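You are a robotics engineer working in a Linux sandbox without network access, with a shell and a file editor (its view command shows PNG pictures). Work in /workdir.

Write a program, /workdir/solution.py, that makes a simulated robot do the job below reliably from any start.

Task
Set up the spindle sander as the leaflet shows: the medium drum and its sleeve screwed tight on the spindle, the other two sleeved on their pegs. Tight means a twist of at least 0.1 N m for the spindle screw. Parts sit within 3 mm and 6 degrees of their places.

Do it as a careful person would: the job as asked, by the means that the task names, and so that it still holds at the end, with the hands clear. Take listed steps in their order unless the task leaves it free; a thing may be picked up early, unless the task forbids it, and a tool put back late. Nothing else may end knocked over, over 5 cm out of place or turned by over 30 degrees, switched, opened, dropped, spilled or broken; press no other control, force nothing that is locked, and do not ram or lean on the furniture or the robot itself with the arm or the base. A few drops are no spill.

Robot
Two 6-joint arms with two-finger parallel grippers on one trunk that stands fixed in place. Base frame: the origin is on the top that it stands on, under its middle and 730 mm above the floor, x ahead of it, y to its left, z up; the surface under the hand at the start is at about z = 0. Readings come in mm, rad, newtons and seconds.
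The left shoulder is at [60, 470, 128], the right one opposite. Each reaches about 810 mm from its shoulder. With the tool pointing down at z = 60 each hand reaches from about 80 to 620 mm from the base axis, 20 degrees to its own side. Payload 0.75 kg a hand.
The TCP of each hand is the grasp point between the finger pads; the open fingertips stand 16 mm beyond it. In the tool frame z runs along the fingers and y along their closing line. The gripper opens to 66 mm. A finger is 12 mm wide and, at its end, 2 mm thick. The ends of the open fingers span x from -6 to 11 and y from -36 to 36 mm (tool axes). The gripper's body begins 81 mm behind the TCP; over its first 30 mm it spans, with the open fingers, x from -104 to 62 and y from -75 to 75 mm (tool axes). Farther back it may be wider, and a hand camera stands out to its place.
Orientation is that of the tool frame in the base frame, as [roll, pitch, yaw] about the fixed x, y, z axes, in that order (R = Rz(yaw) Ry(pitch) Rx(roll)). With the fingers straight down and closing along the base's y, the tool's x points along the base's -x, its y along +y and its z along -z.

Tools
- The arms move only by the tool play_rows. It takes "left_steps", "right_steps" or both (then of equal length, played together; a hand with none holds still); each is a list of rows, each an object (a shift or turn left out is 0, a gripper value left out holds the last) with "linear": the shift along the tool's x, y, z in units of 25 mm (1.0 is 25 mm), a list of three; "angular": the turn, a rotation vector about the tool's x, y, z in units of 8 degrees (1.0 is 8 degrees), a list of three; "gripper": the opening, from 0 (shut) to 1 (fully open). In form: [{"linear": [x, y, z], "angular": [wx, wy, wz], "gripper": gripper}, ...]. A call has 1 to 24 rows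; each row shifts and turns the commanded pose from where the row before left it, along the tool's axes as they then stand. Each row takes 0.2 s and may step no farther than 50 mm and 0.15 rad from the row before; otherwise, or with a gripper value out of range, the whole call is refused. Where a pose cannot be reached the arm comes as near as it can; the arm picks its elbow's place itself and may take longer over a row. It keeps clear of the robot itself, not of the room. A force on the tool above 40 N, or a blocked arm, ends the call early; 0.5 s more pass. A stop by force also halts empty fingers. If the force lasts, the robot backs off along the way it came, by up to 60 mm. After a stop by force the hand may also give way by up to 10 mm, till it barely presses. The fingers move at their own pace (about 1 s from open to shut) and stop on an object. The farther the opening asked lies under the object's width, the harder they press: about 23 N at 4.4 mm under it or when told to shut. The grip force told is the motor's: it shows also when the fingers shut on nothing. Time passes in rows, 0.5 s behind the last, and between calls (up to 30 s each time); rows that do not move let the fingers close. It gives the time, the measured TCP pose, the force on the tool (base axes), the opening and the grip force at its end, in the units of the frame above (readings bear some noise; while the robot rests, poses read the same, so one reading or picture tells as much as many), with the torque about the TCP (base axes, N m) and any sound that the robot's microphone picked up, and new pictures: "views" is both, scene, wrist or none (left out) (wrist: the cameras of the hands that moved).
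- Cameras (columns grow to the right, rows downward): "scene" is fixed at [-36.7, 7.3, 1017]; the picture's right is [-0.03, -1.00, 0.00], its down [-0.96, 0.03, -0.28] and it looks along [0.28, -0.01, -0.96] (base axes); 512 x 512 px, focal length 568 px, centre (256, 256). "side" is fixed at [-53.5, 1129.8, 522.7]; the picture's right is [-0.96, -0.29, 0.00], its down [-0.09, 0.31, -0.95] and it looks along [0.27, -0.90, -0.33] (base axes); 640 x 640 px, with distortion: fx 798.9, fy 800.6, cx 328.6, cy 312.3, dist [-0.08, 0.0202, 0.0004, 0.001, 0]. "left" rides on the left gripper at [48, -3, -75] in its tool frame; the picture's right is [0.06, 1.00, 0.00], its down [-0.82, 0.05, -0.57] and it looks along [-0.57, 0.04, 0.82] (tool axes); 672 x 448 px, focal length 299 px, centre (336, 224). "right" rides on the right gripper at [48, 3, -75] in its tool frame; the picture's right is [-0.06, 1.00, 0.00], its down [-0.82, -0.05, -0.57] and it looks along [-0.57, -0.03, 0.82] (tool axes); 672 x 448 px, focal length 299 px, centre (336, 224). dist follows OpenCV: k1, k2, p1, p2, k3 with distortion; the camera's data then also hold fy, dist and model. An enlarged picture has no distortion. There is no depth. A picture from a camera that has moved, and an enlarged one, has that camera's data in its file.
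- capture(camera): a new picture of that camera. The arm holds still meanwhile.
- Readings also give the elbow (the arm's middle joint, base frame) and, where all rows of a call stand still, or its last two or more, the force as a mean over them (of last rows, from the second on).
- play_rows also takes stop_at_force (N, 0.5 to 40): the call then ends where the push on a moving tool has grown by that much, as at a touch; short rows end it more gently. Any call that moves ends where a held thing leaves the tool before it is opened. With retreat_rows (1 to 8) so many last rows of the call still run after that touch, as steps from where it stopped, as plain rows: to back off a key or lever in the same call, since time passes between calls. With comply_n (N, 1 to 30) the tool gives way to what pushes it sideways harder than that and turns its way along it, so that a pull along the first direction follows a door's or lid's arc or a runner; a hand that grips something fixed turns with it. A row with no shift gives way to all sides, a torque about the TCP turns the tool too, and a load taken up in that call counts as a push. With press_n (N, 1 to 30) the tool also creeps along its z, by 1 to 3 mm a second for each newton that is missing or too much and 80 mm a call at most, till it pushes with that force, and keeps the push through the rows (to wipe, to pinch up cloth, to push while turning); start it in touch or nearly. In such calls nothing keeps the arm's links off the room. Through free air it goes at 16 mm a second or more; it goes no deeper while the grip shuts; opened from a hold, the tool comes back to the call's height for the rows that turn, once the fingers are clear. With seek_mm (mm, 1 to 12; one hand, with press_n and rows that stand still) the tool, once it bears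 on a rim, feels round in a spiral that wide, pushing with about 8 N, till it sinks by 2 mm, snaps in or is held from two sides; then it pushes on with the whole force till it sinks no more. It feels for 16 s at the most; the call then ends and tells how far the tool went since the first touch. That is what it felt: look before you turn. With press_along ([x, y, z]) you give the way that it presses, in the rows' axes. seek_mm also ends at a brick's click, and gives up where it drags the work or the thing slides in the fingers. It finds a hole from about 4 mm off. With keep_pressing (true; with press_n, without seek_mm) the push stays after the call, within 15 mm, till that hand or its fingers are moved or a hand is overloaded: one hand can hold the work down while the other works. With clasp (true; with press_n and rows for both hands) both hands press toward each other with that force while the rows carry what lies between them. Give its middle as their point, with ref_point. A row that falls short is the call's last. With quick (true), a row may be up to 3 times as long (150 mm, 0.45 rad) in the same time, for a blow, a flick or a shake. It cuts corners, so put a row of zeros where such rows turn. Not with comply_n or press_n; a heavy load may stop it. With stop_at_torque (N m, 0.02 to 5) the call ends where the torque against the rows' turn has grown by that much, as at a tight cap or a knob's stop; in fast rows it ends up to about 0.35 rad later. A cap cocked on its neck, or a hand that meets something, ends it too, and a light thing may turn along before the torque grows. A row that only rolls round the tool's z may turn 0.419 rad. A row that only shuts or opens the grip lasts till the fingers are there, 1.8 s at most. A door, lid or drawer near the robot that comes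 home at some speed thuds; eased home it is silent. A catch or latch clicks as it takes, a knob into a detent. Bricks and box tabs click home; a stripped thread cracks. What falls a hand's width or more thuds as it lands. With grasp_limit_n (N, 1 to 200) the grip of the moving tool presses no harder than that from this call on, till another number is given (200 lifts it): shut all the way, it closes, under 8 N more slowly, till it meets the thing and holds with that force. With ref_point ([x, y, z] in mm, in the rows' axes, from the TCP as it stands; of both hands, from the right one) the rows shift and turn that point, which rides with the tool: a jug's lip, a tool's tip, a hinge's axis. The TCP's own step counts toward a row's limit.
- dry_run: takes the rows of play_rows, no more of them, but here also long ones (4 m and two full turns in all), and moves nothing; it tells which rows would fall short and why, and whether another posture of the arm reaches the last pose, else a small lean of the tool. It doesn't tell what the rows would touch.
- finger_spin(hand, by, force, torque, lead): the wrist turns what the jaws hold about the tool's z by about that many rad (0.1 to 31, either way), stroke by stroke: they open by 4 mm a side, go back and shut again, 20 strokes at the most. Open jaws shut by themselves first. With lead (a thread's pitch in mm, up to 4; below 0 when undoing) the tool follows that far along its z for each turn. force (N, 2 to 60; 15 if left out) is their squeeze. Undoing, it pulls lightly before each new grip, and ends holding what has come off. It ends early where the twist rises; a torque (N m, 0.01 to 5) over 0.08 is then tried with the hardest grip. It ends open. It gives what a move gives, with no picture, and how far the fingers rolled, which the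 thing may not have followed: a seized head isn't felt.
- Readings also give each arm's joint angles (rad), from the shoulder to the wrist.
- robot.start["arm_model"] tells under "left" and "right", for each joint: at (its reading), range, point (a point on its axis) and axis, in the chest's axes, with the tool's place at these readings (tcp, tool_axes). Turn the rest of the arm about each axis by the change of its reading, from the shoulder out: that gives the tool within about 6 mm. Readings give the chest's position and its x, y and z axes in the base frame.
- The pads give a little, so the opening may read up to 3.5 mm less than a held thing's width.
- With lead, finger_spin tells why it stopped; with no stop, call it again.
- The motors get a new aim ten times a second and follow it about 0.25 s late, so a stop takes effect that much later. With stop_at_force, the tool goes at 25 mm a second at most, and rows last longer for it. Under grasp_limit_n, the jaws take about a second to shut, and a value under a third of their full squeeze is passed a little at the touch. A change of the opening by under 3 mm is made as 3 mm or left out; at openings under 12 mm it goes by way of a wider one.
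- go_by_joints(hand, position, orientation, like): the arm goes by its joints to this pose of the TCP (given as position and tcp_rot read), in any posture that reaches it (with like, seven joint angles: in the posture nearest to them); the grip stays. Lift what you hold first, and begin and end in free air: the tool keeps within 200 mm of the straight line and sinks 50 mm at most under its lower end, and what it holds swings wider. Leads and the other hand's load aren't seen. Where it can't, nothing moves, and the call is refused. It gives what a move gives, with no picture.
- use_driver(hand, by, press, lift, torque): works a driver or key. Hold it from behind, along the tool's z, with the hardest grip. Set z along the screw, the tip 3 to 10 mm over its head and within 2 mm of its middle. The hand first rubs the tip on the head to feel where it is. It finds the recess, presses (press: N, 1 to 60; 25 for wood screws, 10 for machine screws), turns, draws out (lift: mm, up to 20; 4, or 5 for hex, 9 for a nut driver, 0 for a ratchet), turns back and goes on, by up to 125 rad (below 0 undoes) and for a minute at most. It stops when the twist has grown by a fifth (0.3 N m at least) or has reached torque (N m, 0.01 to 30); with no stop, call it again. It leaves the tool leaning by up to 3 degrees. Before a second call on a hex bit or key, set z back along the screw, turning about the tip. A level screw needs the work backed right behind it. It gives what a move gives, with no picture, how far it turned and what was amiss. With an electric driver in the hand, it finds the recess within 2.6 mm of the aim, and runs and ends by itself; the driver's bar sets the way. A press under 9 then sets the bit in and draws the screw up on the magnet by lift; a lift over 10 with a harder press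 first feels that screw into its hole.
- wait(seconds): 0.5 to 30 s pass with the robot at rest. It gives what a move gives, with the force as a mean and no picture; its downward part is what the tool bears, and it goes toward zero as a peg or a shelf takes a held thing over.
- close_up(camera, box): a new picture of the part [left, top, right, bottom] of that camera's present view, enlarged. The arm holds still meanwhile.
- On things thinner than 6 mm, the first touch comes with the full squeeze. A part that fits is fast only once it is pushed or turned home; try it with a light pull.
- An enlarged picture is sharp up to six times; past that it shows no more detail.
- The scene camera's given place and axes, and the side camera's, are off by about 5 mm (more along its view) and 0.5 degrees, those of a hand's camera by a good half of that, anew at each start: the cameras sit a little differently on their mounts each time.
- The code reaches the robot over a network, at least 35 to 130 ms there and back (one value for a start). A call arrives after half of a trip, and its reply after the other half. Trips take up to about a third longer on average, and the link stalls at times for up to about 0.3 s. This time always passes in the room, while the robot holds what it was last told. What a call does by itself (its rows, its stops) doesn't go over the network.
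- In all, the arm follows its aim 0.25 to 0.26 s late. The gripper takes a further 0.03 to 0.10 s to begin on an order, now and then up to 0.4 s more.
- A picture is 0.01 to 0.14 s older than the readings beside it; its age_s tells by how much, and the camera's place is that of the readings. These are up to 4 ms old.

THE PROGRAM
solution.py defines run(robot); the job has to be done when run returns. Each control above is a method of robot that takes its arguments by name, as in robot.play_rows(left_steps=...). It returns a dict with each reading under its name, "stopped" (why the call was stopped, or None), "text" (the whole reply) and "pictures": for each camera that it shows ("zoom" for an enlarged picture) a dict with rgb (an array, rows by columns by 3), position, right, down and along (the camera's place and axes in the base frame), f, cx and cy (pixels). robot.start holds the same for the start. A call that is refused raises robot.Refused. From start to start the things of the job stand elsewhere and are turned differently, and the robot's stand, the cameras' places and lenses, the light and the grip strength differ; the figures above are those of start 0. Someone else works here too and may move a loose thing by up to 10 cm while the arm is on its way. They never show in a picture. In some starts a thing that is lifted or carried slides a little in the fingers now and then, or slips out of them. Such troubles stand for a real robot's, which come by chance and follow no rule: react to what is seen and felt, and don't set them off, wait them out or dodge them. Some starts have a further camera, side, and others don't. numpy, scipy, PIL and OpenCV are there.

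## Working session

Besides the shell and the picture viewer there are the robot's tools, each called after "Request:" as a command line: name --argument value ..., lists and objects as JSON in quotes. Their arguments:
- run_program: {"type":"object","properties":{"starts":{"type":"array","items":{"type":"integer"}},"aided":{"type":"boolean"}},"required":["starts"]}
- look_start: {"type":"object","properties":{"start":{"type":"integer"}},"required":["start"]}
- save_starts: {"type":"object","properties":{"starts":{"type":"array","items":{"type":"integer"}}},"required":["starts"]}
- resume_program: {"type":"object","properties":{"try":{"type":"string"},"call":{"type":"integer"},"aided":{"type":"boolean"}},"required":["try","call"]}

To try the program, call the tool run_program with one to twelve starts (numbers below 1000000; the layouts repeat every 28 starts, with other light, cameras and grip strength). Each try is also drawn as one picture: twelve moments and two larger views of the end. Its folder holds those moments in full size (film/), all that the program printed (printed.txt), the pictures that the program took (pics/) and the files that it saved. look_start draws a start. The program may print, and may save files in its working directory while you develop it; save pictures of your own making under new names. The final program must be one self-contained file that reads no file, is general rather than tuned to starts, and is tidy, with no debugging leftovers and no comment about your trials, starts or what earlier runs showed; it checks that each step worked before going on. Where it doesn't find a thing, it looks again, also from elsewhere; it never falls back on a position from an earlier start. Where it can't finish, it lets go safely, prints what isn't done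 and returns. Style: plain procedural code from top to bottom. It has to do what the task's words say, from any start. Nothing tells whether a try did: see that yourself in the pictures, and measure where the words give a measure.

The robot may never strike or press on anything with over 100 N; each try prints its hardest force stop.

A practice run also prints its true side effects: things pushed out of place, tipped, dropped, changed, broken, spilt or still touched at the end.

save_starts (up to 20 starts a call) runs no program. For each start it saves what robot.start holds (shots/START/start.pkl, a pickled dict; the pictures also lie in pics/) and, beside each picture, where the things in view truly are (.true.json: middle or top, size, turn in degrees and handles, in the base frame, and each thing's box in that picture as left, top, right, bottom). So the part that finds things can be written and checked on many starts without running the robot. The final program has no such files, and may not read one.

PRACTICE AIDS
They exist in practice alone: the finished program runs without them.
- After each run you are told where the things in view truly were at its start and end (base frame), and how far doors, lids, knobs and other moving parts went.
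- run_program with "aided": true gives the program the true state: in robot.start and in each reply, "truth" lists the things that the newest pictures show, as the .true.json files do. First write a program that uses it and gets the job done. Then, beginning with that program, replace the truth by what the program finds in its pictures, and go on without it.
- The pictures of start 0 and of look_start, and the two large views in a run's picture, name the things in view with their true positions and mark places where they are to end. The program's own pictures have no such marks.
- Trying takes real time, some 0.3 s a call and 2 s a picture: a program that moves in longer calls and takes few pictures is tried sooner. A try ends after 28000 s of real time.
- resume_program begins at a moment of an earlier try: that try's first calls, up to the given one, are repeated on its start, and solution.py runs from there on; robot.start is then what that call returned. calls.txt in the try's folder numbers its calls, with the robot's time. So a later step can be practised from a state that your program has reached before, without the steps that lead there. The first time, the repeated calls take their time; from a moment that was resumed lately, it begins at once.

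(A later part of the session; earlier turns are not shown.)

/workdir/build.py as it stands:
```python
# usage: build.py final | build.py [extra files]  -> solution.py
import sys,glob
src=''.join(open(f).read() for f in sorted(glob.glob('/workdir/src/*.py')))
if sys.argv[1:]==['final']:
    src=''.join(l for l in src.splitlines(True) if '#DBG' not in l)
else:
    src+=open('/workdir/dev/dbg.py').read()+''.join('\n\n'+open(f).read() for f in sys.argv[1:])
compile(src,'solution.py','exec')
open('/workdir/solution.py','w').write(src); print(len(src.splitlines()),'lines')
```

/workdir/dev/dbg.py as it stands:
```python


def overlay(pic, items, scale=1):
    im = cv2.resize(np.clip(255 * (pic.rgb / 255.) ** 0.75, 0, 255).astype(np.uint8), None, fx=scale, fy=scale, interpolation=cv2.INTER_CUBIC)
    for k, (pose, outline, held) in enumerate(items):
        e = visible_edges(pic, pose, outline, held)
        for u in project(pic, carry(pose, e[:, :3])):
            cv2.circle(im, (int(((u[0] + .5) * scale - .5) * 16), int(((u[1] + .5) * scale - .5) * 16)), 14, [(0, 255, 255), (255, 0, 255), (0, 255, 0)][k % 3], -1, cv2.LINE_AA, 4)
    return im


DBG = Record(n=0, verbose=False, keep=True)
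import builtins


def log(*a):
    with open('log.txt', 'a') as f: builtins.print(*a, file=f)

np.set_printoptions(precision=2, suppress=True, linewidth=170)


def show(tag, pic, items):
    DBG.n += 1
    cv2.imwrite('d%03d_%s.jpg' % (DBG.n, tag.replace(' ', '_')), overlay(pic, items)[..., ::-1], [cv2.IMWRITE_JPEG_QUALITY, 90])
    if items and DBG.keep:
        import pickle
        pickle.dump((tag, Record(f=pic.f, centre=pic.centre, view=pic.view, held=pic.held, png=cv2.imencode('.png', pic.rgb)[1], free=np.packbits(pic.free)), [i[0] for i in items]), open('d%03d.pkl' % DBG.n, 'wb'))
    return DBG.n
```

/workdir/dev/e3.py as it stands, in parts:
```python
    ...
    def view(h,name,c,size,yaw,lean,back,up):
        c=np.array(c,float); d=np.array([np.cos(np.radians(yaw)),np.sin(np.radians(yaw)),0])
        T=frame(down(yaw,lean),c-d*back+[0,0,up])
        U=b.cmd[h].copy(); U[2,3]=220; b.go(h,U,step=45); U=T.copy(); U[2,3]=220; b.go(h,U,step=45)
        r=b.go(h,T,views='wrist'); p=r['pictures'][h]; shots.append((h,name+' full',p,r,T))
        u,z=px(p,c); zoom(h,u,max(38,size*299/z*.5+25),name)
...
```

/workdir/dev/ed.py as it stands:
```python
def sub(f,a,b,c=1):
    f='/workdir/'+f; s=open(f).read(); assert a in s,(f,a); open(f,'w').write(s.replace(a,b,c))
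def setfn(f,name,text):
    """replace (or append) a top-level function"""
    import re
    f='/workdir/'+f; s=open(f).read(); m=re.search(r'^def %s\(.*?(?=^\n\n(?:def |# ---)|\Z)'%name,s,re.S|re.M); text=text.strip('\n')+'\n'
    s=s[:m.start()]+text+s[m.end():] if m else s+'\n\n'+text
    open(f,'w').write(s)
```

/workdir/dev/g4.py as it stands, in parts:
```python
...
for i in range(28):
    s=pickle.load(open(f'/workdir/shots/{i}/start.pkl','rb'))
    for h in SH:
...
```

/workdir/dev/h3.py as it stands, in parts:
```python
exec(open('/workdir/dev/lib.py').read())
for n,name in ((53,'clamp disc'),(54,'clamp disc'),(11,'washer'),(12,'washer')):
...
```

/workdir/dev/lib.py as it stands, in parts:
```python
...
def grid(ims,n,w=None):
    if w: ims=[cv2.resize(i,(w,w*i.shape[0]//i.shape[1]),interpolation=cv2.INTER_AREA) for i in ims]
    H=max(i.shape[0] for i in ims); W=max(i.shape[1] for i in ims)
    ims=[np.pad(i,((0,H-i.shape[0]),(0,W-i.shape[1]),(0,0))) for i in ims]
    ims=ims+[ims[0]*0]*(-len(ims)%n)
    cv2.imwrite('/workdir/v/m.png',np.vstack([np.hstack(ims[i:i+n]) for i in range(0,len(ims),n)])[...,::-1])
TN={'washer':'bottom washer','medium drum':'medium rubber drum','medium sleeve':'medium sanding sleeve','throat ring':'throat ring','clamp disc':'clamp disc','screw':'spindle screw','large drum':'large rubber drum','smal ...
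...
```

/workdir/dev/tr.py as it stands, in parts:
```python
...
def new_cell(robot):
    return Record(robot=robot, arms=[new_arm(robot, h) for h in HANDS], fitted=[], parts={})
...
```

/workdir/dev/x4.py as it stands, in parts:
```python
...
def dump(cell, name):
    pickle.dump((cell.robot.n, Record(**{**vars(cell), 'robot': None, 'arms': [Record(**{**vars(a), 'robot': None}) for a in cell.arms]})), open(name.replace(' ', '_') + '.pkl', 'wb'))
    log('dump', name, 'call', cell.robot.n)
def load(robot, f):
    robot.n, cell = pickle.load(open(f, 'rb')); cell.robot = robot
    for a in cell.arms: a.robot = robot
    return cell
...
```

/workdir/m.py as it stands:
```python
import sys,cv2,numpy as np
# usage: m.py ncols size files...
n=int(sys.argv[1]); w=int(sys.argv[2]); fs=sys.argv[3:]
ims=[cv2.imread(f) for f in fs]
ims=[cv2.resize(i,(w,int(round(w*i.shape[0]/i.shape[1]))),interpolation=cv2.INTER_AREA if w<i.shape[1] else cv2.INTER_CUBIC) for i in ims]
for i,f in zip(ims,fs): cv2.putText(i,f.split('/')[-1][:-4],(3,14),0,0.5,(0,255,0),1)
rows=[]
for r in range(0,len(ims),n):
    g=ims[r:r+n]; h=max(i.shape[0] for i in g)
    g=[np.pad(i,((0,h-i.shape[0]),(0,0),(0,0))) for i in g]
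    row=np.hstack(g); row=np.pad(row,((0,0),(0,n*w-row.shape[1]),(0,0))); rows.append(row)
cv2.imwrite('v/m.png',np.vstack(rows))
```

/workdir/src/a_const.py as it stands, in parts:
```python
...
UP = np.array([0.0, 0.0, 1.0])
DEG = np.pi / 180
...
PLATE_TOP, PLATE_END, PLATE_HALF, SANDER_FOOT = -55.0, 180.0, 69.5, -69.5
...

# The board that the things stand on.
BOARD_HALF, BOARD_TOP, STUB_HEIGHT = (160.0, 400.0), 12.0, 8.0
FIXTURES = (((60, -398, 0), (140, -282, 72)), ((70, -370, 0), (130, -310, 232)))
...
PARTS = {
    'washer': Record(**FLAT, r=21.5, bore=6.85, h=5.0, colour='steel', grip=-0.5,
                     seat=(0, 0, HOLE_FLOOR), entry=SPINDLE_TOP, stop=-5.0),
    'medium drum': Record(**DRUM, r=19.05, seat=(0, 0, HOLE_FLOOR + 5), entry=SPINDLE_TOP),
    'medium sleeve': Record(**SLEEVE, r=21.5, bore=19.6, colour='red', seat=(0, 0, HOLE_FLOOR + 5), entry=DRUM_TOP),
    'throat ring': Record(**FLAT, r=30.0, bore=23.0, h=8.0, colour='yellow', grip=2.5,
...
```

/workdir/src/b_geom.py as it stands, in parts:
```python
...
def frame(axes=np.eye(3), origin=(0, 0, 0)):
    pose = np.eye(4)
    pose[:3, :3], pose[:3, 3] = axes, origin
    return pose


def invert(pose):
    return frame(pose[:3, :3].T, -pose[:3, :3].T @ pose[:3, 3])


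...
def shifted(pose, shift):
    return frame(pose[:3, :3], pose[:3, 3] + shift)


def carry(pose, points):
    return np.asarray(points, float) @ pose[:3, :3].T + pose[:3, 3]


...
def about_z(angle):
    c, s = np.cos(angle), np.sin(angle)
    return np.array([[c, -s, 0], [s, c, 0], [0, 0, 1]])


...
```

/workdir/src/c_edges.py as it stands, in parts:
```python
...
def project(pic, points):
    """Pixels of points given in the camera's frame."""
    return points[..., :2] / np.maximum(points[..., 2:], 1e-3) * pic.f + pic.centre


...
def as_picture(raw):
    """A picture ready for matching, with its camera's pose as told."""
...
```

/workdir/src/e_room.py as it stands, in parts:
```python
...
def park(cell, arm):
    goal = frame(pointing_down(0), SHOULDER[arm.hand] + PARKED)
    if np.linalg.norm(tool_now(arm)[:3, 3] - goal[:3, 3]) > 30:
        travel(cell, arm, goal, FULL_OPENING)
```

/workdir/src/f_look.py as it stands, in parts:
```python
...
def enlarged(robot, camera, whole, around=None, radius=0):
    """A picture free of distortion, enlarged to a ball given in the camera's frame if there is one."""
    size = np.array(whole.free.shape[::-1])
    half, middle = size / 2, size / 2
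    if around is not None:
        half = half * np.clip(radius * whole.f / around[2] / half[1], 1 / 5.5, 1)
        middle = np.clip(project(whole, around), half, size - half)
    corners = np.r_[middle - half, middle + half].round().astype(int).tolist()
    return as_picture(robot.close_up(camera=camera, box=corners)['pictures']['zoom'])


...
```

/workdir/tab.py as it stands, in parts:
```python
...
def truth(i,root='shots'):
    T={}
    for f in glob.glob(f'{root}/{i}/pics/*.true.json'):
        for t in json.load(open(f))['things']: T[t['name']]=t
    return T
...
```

Request:
resume_program --try "015_start0" --call 185 --aided true

```text
start 0: the program ran to its end; ended at 419 s after 67 calls; force stops 0; side effects: none; picture: runs/016_start0/film.png
truly, at the start (base frame, mm): spindle sander middle [281.0, -39.0, 82.0], turned -89.0 degrees; bottom washer middle [354.0, 155.0, 23.0], turned -89.0 degrees; medium rubber drum middle [425.0, -25.0, 47.0], turned 12.0 degrees; medium sanding sleeve middle [309.0, 324.0, 47.0], turned -42.0 degrees; small rubber drum middle [164.0, -151.0, 47.0], turned 176.0 degrees; small sanding sleeve middle [293.0, -229.0, 47.0], turned 69.0 degrees; large rubber drum middle [180.0, -250.0, 47.0], turned 97.0 degrees; large sanding sleeve middle [416.0, -250.0, 47.0], turned -121.0 degrees; throat ring middle [347.0, 240.0, 26.0], turned -89.0 degrees; clamp disc middle [267.0, -320.0, 17.0], turned 31.0 degrees; spindle screw middle [266.0, 268.0, 16.0], turned 11.0 degrees; spindle sander board middle [321.0, -36.0, 12.0], turned -89.0 degrees; electric cross screwdriver middle [424.0, -374.0, 171.0], turned -89.0 degrees; way bar (green end pushed in: it drives in; red: o middle [420.0, -374.0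, 120.0], slid to 5.0 (shut -5.0, open 5.0); electric cross screwdriver shaft middle [425.0, -374.0, 67.0], turned to -0.0 degrees (shut 0.0, open 360.0); tool block middle [425.0, -374.0, 47.0], turned -89.0 degrees
truly, at the end (base frame, mm): spindle sander middle [281.0, -39.0, 82.0], turned -89.0 degrees; bottom washer middle [280.0, 9.0, 77.0], turned -61.0 degrees; medium rubber drum middle [281.0, 9.0, 114.0], turned 59.0 degrees; medium sanding sleeve middle [281.0, 9.0, 114.0], turned -76.0 degrees; small rubber drum middle [164.0, -151.0, 47.0], turned 176.0 degrees; small sanding sleeve middle [293.0, -229.0, 47.0], turned 69.0 degrees; large rubber drum middle [180.0, -250.0, 47.0], turned 97.0 degrees; large sanding sleeve middle [416.0, -250.0, 47.0], turned -121.0 degrees; throat ring middle [280.0, 9.0, 78.0], turned -106.0 degrees; clamp disc middle [281.0, 9.0, 154.0], turned -61.0 degrees; spindle screw middle [266.0, 268.0, 16.0], turned 11.0 degrees; electric cross screwdriver middle [424.0, -373.0, 171.0], turned -90.0 degrees; way bar (green end pushed in: it drives in; red: o middle [420.0, -374.0, 120.0], slid to 5.0 (shut -5.0, open 5.0); electric cross screwdriver shaft middle [425.0, -374.0, 67.0], turned to 0.4 degrees (shut 0.0, open 360.0); tool block middle [425.0, -374.0, 47.0], turned -89.0 degrees
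truly, parts that move: way bar (green end pushed in: it drives in; red: o slides from -5 (shut) to 5 (open) mm: 5 at the start, 5 to 5 on the way, 5 at the end; electric cross screwdriver shaft turns from 0 (shut) to 360 (open) degrees: -0 at the start, -0.2 to 0.5 on the way, 0.4 at the end
no pick screw
```

```bash
cd /workdir && ./lg && ls runs/016_start0/*.jpg | tr '\n' ' ' && cd runs/016_start0 && python3 ../../m.py 3 448 $(ls *held.jpg | head -1) $(ls *after.jpg | head -1) $(ls *part.jpg | tail -4) 2>&1; cd /workdir;  python3 m.py 3 520 $(ls runs/016_start0/*held.jpg | head -1) $(ls runs/016_start0/*after.jpg | head -1) $(ls runs/016_start0/*part.jpg | tail -4)
```

```text
===== clamp disc 5.8 right 0
travel left 0 0 2.6 [24. 308.]
travel right 0 0 9.3 [179. 49.]
 part clamp disc 1 0.89 [264.53 -321.97 17.32] [-2.47 -1.97 0.32] [-0. 0.01 1.]
 part clamp disc 2 0.84 [264.74 -322.44 17.38] [0.2 -0.47 0.06] [-0.01 0.02 1.]
 pick miss [1.12 -0.36] 1.0
 sink -2.5 2.6 [0.6 0. 1.8]
 sink -1.5 1.9 [0.5 1. 2.1]
 sink -0.5 0.2 [0. 0.5 1.7]
 at grasp [-0.7 0.21 -0.2] [0. 0.5 1.7] 325.2
 width -1.2000000000000028 23.1
dump clamp disc held call 198
 held clamp disc 3 0.75 [-0.38 -0.1 -0.13] [-0.42 0.43 -0.] y -0.08
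travel right 0 0 11.3 [52. 37.]
 sander 4 1.0 95 [1.38 -0.92 1.37] [-0.13 0. 0.09]
 sander 5 1.0 97 [0.08 0.01 0.08] [-0.01 -0.03 -0.03]
 sander 6 1.0 96 [-0.46 -0.14 -0.02] [-0.06 -0.01 0.06]
 hover [-1.06 0.96 3.47] [-0.04 -0.09] [3.2 8.6 1.7]
 sander 7 1.0 98 [0.07 0.38 -0.34] [0.01 0.01 -0.03]
 hover [0.58 -0.93 3.43] [0.17 0.11] [3.9 8.1 2.2]
 sander 8 1.0 96 [-0.02 -0.22 -0.28] [-0. 0.04 -0.02]
 hover [1.07 -0.66 7.28] [0.05 -0.19] [1.7 6.4 2.]
 sander 9 1.0 98 [0.26 -0.22 0.13] [-0.03 -0. -0.03]
 hover [0.24 0.16 2.56] [-0.19 0.19] [3.3 8.1 1.4]
 sink -2.5 2.9 [3.2 8.6 0.6]
 sink -1.3 1.8 [3.4 8.2 1.8]
 sink -0.3 1.8 [3. 7.4 1.3]
 sink 0.7 1.3 [3.1 7.6 1.1]
 sink 1.7 1.3 [1.7 6. 0.]
 sink 2.7 2.3 [2.6 6.9 1.]
 sink 3.7 1.2 [3.9 6.6 1.5]
 sink 4.7 1.5 [2. 7.2 2.1]
 sink 5.7 0.9 [1.9 6.3 4.7]
 sink 6.7 1.3 [-1.4 -3.7 -2.6]
 sander 10 1.0 101 [-0.4 0.06 -0.12] [-0.01 0.02 -0.02]
 entered [0.96 -0.02 -2.08] [0.57 -0.12] [-1.4 -3.7 -2.6]
 sink 4.4 2.0 [0. 1.1 -0.4]
 sink 5.4 2.0 [0.4 0.2 0.]
 sink 6.4 2.0 [-1. -2.4 0.5]
 sink 7.4 1.4 [0.6 1.8 8.7]
 down 1.4 [0.04 1.58 1.45] [0.93 -0.29] [0.6 1.8 8.7]
 sander 11 1.0 116 [1.79 -1.62 0.74] [-0.22 0.01 0.02]
dump clamp disc call 234
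===== screw 3.7 left -50
travel right 0 0 2.2 [26. 179.]
travel left 0 0 67.0 [308. 92.]
 part screw 13 0.3 [268.62 261.25 16.12] [2.62 -6.75 0.12] [0.94 0.29 0.16]
travel left 0 0 115.6 [137. 308.]
===== screw 3.7 left -50
travel left 0 0 67.0 [308. 92.]
 part screw 14 0.33 [264.34 260.47 12.88] [-1.66 -7.53 -3.12] [0.94 0.31 0.16]
travel left 0 0 112.9 [135. 308.]
runs/016_start0/d001_part.jpg runs/016_start0/d002_part.jpg runs/016_start0/d003_held.jpg runs/016_start0/d004_sander.jpg runs/016_start0/d005_sander.jpg runs/016_start0/d006_sander.jpg runs/016_start0/d007_sander.jpg runs/016_start0/d008_sander.jpg runs/016_start0/d009_sander.jpg runs/016_start0/d010_sander.jpg runs/016_start0/d011_sander.jpg runs/016_start0/d012_after.jpg runs/016_start0/d013_part.jpg runs/016_start0/d014_part.jpg 
```

View /workdir/v/m.png

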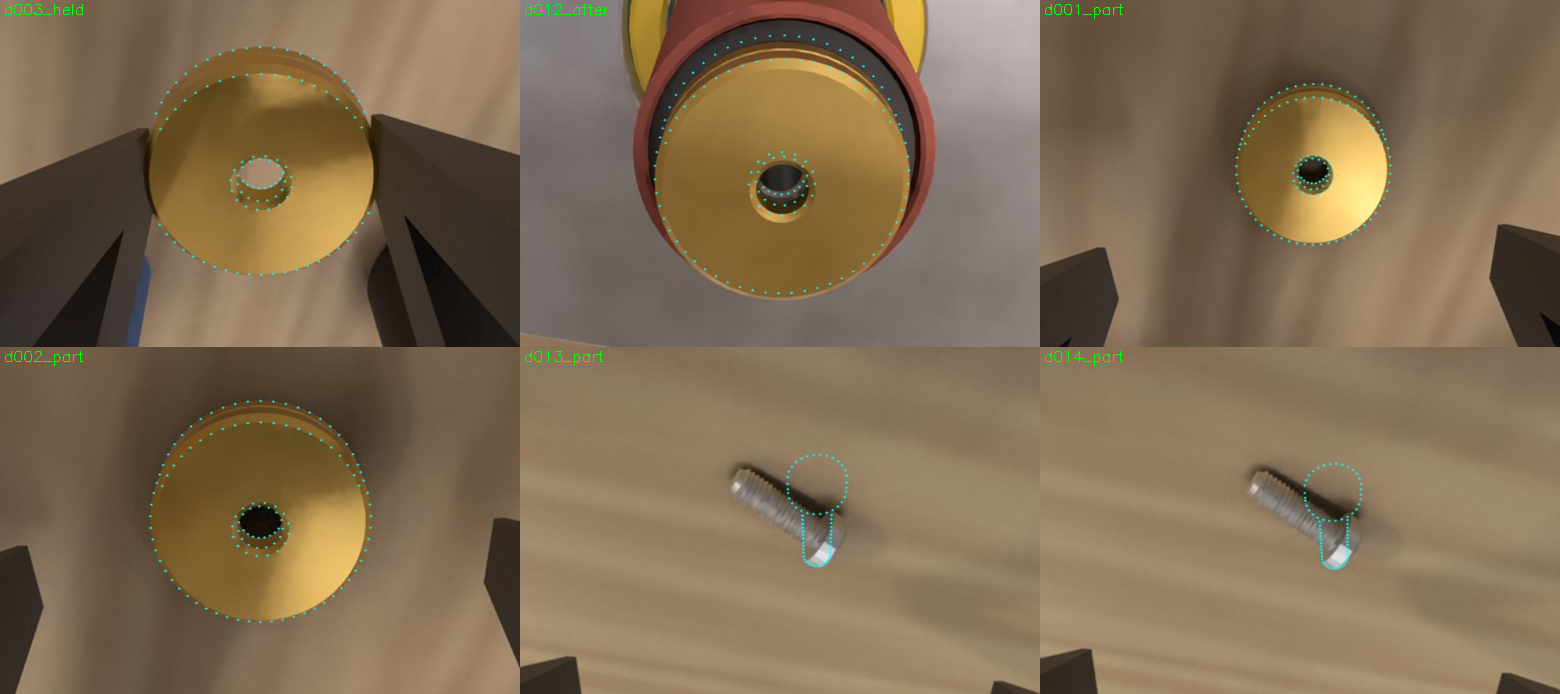

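```bash
cd /workdir && python3 - <<'E'
exec(open('dev/lib.py').read())
ims=[]
for i in (1,2,4,5,7,9,10,13,17,20,22,26):
    s=pickle.load(open(f'shots/{i}/start.pkl','rb')); im=s['pictures']['scene']['rgb'].copy(); cv2.putText(im,str(i),(5,20),0,.7,(0,255,0),2); ims.append(im)
grid(ims,4,470)
E
```

```text
(no output)
```

View /workdir/v/m.png

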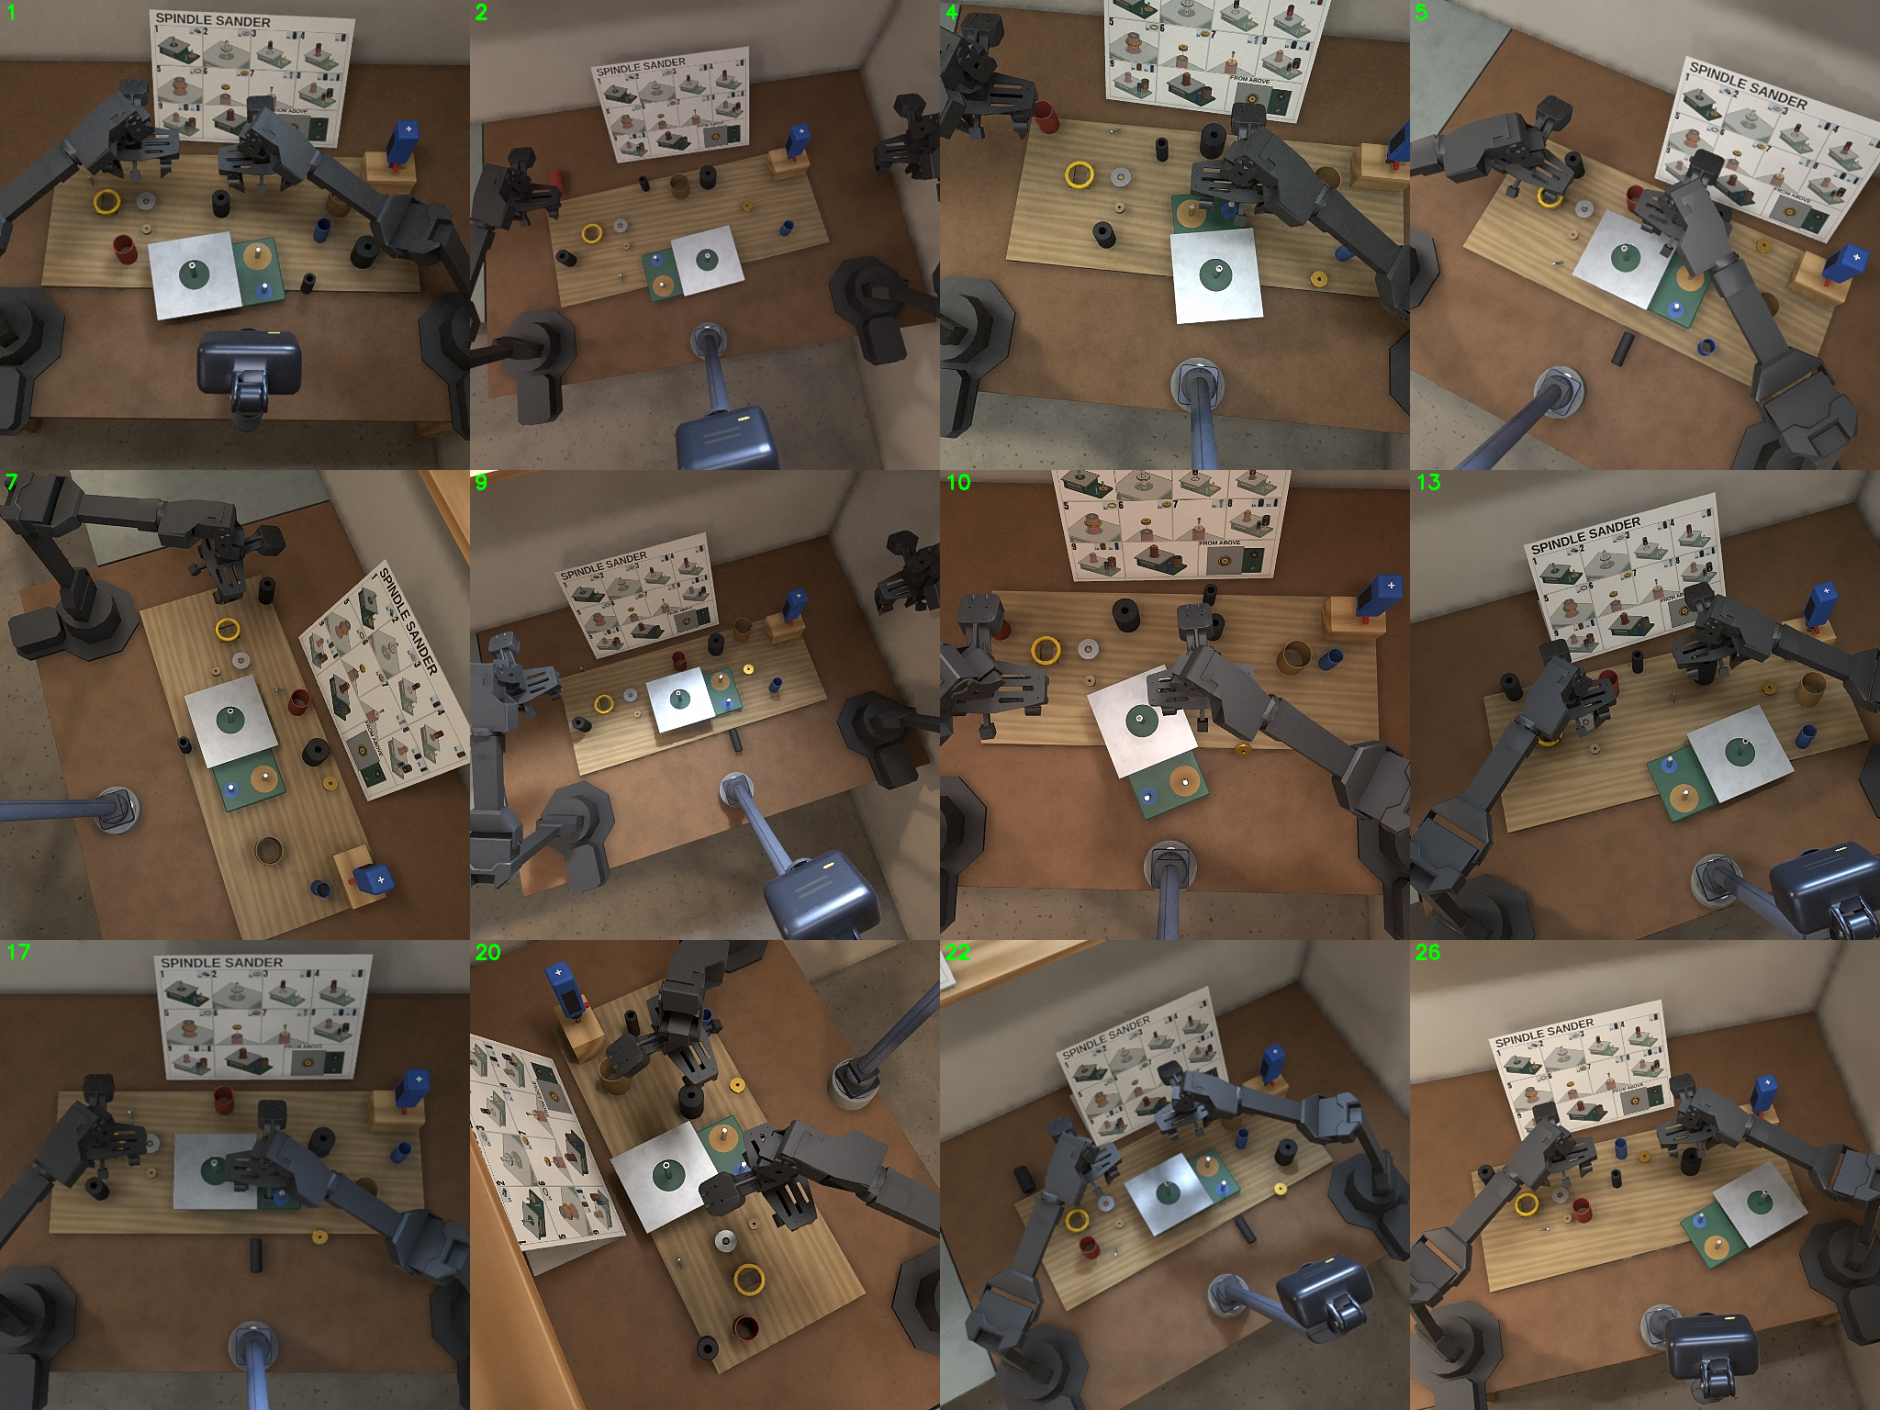

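```bash
cd /workdir && python3 - <<'E'
exec(open('dev/lib.py').read())
for i in range(28):
    s=pickle.load(open(f'shots/{i}/start.pkl','rb')); p=s['pictures']['scene']
    print(i,np.round(s['left_position']).astype(int),np.round(s['right_position']).astype(int),np.round([s['left_tcp_rot'],s['right_tcp_rot']],1).ravel(),np.round(p['position']).astype(int),round(p['f']),[k for k in p if k not in('rgb','position','right','down','along','f','cx','cy')], int(np.percentile(p['rgb'],70)))
E
```

```text
0 [322 146 250] [ 328 -127  250] [ 3.1 -0.   3.1 -3.1 -0.  -3.1] [ -37    7 1017] 568 ['age_s'] 87
1 [299 190 284] [286 -30 249] [ 3.1 -0.   3.1 -3.1 -0.  -3.1] [-240   16 1319] 703 ['age_s'] 88
2 [346 343 252] [ 300 -470  324] [ 3.1 -0.   3.1 -3.1 -0.  -3.1] [  -1    2 1136] 429 ['age_s'] 93
3 [325 139 250] [340 -89 250] [ 3.1 -0.   3.1 -3.1 -0.  -3.1] [ 298  168 1418] 674 ['age_s'] 84
4 [350 346 310] [287 -26 250] [ 3.1 -0.   3.1 -3.1 -0.  -3.1] [  28   52 1036] 566 ['age_s'] 104
5 [307 175 250] [ 336 -103  249] [ 3.1 -0.   3.1 -3.1 -0.  -3.1] [  92 -148 1029] 512 ['age_s'] 129
6 [334 296 297] [285 -37 249] [ 3.1 -0.   3.1 -3.1 -0.  -3.1] [ -60   21 1076] 589 ['age_s'] 114
7 [342 320 251] [ 300 -470  324] [ 3.1 -0.   3.1 -3.1 -0.  -3.1] [ 206 -174 1130] 542 ['age_s'] 102
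8 [319 152 250] [ 320 -148  250] [ 3.1 -0.   3.1 -3.1 -0.  -3.1] [ 558  115 1365] 680 ['age_s'] 99
9 [319 376 332] [ 300 -470  324] [ 3.1 -0.  -3.1 -3.1 -0.  -3.1] [  24   82 1089] 383 ['age_s'] 96
10 [269 231 328] [284 -37 250] [ 3.1 -0.   3.1 -3.1 -0.  -3.1] [ 167   -7 1046] 563 ['age_s'] 96
11 [335 113 250] [ 304 -180  275] [ 3.1 -0.   3.1 -3.1 -0.  -3.1] [-98 -74 995] 538 ['age_s'] 103
12 [306 177 251] [272 -96 278] [ 3.1 -0.   3.1 -3.1 -0.  -3.1] [ 523   19 1044] 569 ['age_s'] 95
13 [308 174 252] [337 -99 250] [ 3.1 -0.   3.1 -3.1 -0.  -3.1] [-152  195 1337] 703 ['age_s'] 98
14 [275  88 271] [ 313 -163  251] [ 3.1 -0.   3.1 -3.1 -0.  -3.1] [ 580 -414 1312] 703 ['age_s'] 99
15 [330 257 252] [346 -63 250] [ 3.1 -0.   3.1 -3.1 -0.  -3.1] [ -73  210 1413] 703 ['age_s'] 92
16 [332 119 250] [ 318 -152  250] [ 3.1 -0.   3.1 -3.1 -0.  -3.1] [ 492  170 1022] 543 ['age_s'] 93
17 [330 256 250] [286 -21 249] [ 3.1 -0.   3.1 -3.1 -0.  -3.1] [  31   32 1376] 703 ['age_s'] 78
18 [347  68 250] [ 299 -189  286] [ 3.1 -0.   3.1 -3.1 -0.  -3.1] [ 480   16 1412] 703 ['age_s'] 111
19 [324 140 250] [ 322 -143  251] [ 3.1 -0.   3.1 -3.1 -0.  -3.1] [-212  -30 1280] 703 ['age_s'] 113
20 [314 162 251] [340 -92 250] [ 3.1 -0.   3.1 -3.1 -0.  -3.1] [ 490  262 1004] 550 ['age_s'] 97
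21 [341  90 250] [ 302 -184  252] [ 3.1 -0.   3.1 -3.1 -0.  -3.1] [ -13  -40 1028] 590 ['age_s'] 95
22 [304 182 296] [342 -83 249] [ 3.1 -0.   3.1 -3.1 -0.  -3.1] [-139  203 1351] 587 ['age_s'] 97
23 [299 191 298] [340 -94 250] [ 3.1 -0.  -3.1 -3.1 -0.  -3.1] [-158   71 1350] 703 ['age_s'] 86
24 [283  57 272] [ 295 -194  273] [ 3.1 -0.   3.1 -3.1 -0.  -3.1] [ 446  -46 1060] 435 ['age_s'] 98
25 [284 211 294] [337 -99 250] [ 3.1 -0.   3.1 -3.1 -0.  -3.1] [ 483   39 1114] 531 ['age_s'] 100
26 [320 150 251] [ 325 -136  251] [ 3.1 -0.   3.1 -3.1 -0.  -3.1] [-168   84 1352] 616 ['age_s'] 114
27 [319 152 251] [339 -96 250] [ 3.1 -0.   3.1 -3.1 -0.  -3.1] [ 394   54 1074] 483 ['age_s'] 123
```

```bash
cd /workdir && python3 - <<'E'
exec(open('dev/lib.py').read())
from tab import truth
P=[];B=[];L={}
for i in range(28):
    T=truth(i); b=T['spindle sander board']; B.append(b['centre'][:2]+[b['yaw']+90]); Bd=frame(about_z((b['yaw']+90)*DEG),b['centre'])
    for n in PARTS:
        if TN[n] in T: P.append(T[TN[n]]['centre']); L.setdefault(n,[]).append(carry(invert(Bd),T[TN[n]]['centre']))
        else: print(i,n,'missing')
print(np.min(P,0),np.max(P,0)); print(np.min(B,0),np.max(B,0))
for n in L: print(n,np.min(L[n],0).round(),np.max(L[n],0).round())
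E
```

```text
Traceback (most recent call last):
  File "<stdin>", line 5, in <module>
KeyError: 'spindle sander board'
```

```bash
cd /workdir && python3 - <<'E'
exec(open('dev/lib.py').read())
from tab import truth
P=[];B=[];L={}
for i in range(28):
    T=truth(i); b=T.get('spindle sander board')
    if b: B.append(b['centre'][:2]+[b['yaw']+90]); Bd=frame(about_z((b['yaw']+90)*DEG),b['centre'])
    for n in PARTS:
        if TN[n] in T:
            P.append(T[TN[n]]['centre'])
            if b: L.setdefault(n,[]).append(carry(invert(Bd),T[TN[n]]['centre']))
        else: print(i,n,'missing',end='; ')
print(); print(np.min(P,0),np.max(P,0)); print(len(B),np.min(B,0),np.max(B,0))
for n in L: print(n,np.min(L[n],0).round(),np.max(L[n],0).round())
E
```

```text
[ 123. -417.    4.] [570. 388.  47.]
27 [316. -91.  -4.] [391.  55.   5.]
washer [ 33. 189.  11.] [ 37. 191.  11.]
medium drum [-100.  -63.    7.] [203. 371.  35.]
medium sleeve [-110.   21.    9.] [217. 375.  35.]
throat ring [ 27. 274.  14.] [ 32. 276.  14.]
clamp disc [-165. -333.    2.] [133.  -4.   5.]
screw [-148. -141.   -8.] [168. 366.   4.]
large drum [-145. -348.   35.] [136. 112.  35.]
small drum [-207. -326.    1.] [144. 110.  35.]
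large sleeve [ -79. -337.   35.] [126.  31.  35.]
small sleeve [-211. -347.    3.] [220.  42.  35.]
```

```bash
cd /workdir && cat > src/g_survey.py <<'E'


# ---------------------------------------------------------------- mapping the bench with the scene camera

def bench_picture(robot):
    """The work area in one sharp picture, joined from enlarged tiles of the scene camera's view."""
    whole = as_picture(robot.start['pictures']['scene'])
    side, back = len(whole.free), invert(whole.view)
    area = project(whole, carry(back, [(x, y, z) for x in WORK_X for y in WORK_Y for z in (0, 90)]))
    low, high = np.clip(area.min(0), 0, side), np.clip(area.max(0), 0, side)
    counts = np.ceil((high - low) / (TILE * whole.f / carry(back, BENCH_MIDDLE)[2]) - 0.2).astype(int)
    step = int(min(np.ceil(((high - low) / counts).max()), side // counts.max()))
    origin = np.clip(np.round((low + high - step * counts) / 2), 0, side - step * counts).astype(int)
    hull, tiles = cv2.convexHull(area.astype(np.float32)), {}
    for column, row in np.ndindex(*counts):
        corner = origin + step * np.array([column, row])
        if cv2.pointPolygonTest(hull, (corner + step / 2).tolist(), True) > -0.4 * step:
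            reply = robot.close_up(camera='scene', box=np.r_[corner, corner + step].tolist())
            tiles[column, row] = reply['pictures']['zoom']
    (column, row), first = next(iter(tiles.items()))
    size = len(first['rgb'])
    rgb, taken = np.zeros((counts[1] * size, counts[0] * size, 3), np.uint8), np.zeros(counts[::-1], bool)
    for (i, j), tile in tiles.items():
        rgb[j * size:(j + 1) * size, i * size:(i + 1) * size], taken[j, i] = tile['rgb'], True
    pic = as_picture(dict(first, rgb=rgb, cx=first['cx'] + column * size, cy=first['cy'] + row * size))
    pic.free &= cv2.erode(np.kron(taken, np.ones((size, size), np.uint8)), np.ones((9, 9), np.uint8)) > 0
    return pic
E
python3 - <<'E'
exec(open('/workdir/dev/ed.py').read())
sub('src/a_const.py',"# The board that the things stand on.\n","# The bench and the board that the things stand on.\nWORK_X, WORK_Y, BENCH_MIDDLE, TILE = (40, 660), (-540, 540), np.array([350.0, 0.0, 0.0]), 300\n")
E
cat > dev/x5.py <<'E'
import pickle
def savepic(pic,f):
    pickle.dump(('bench', Record(f=pic.f, centre=pic.centre, view=pic.view, held=None, png=cv2.imencode('.png', pic.rgb)[1], free=np.packbits(pic.free)), []), open(f, 'wb'))
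def run(robot):
    cell = new_cell(robot); cell.board = frame(origin=BENCH_MIDDLE + BOARD_TOP * UP); cell.sander = shifted(cell.board, -SANDER_FOOT * UP)
    for arm in cell.arms: park(cell, arm)
    savepic(bench_picture(robot), 'bench.pkl')
E
python3 build.py dev/tr.py dev/x5.py
```

```text
1177 lines
```

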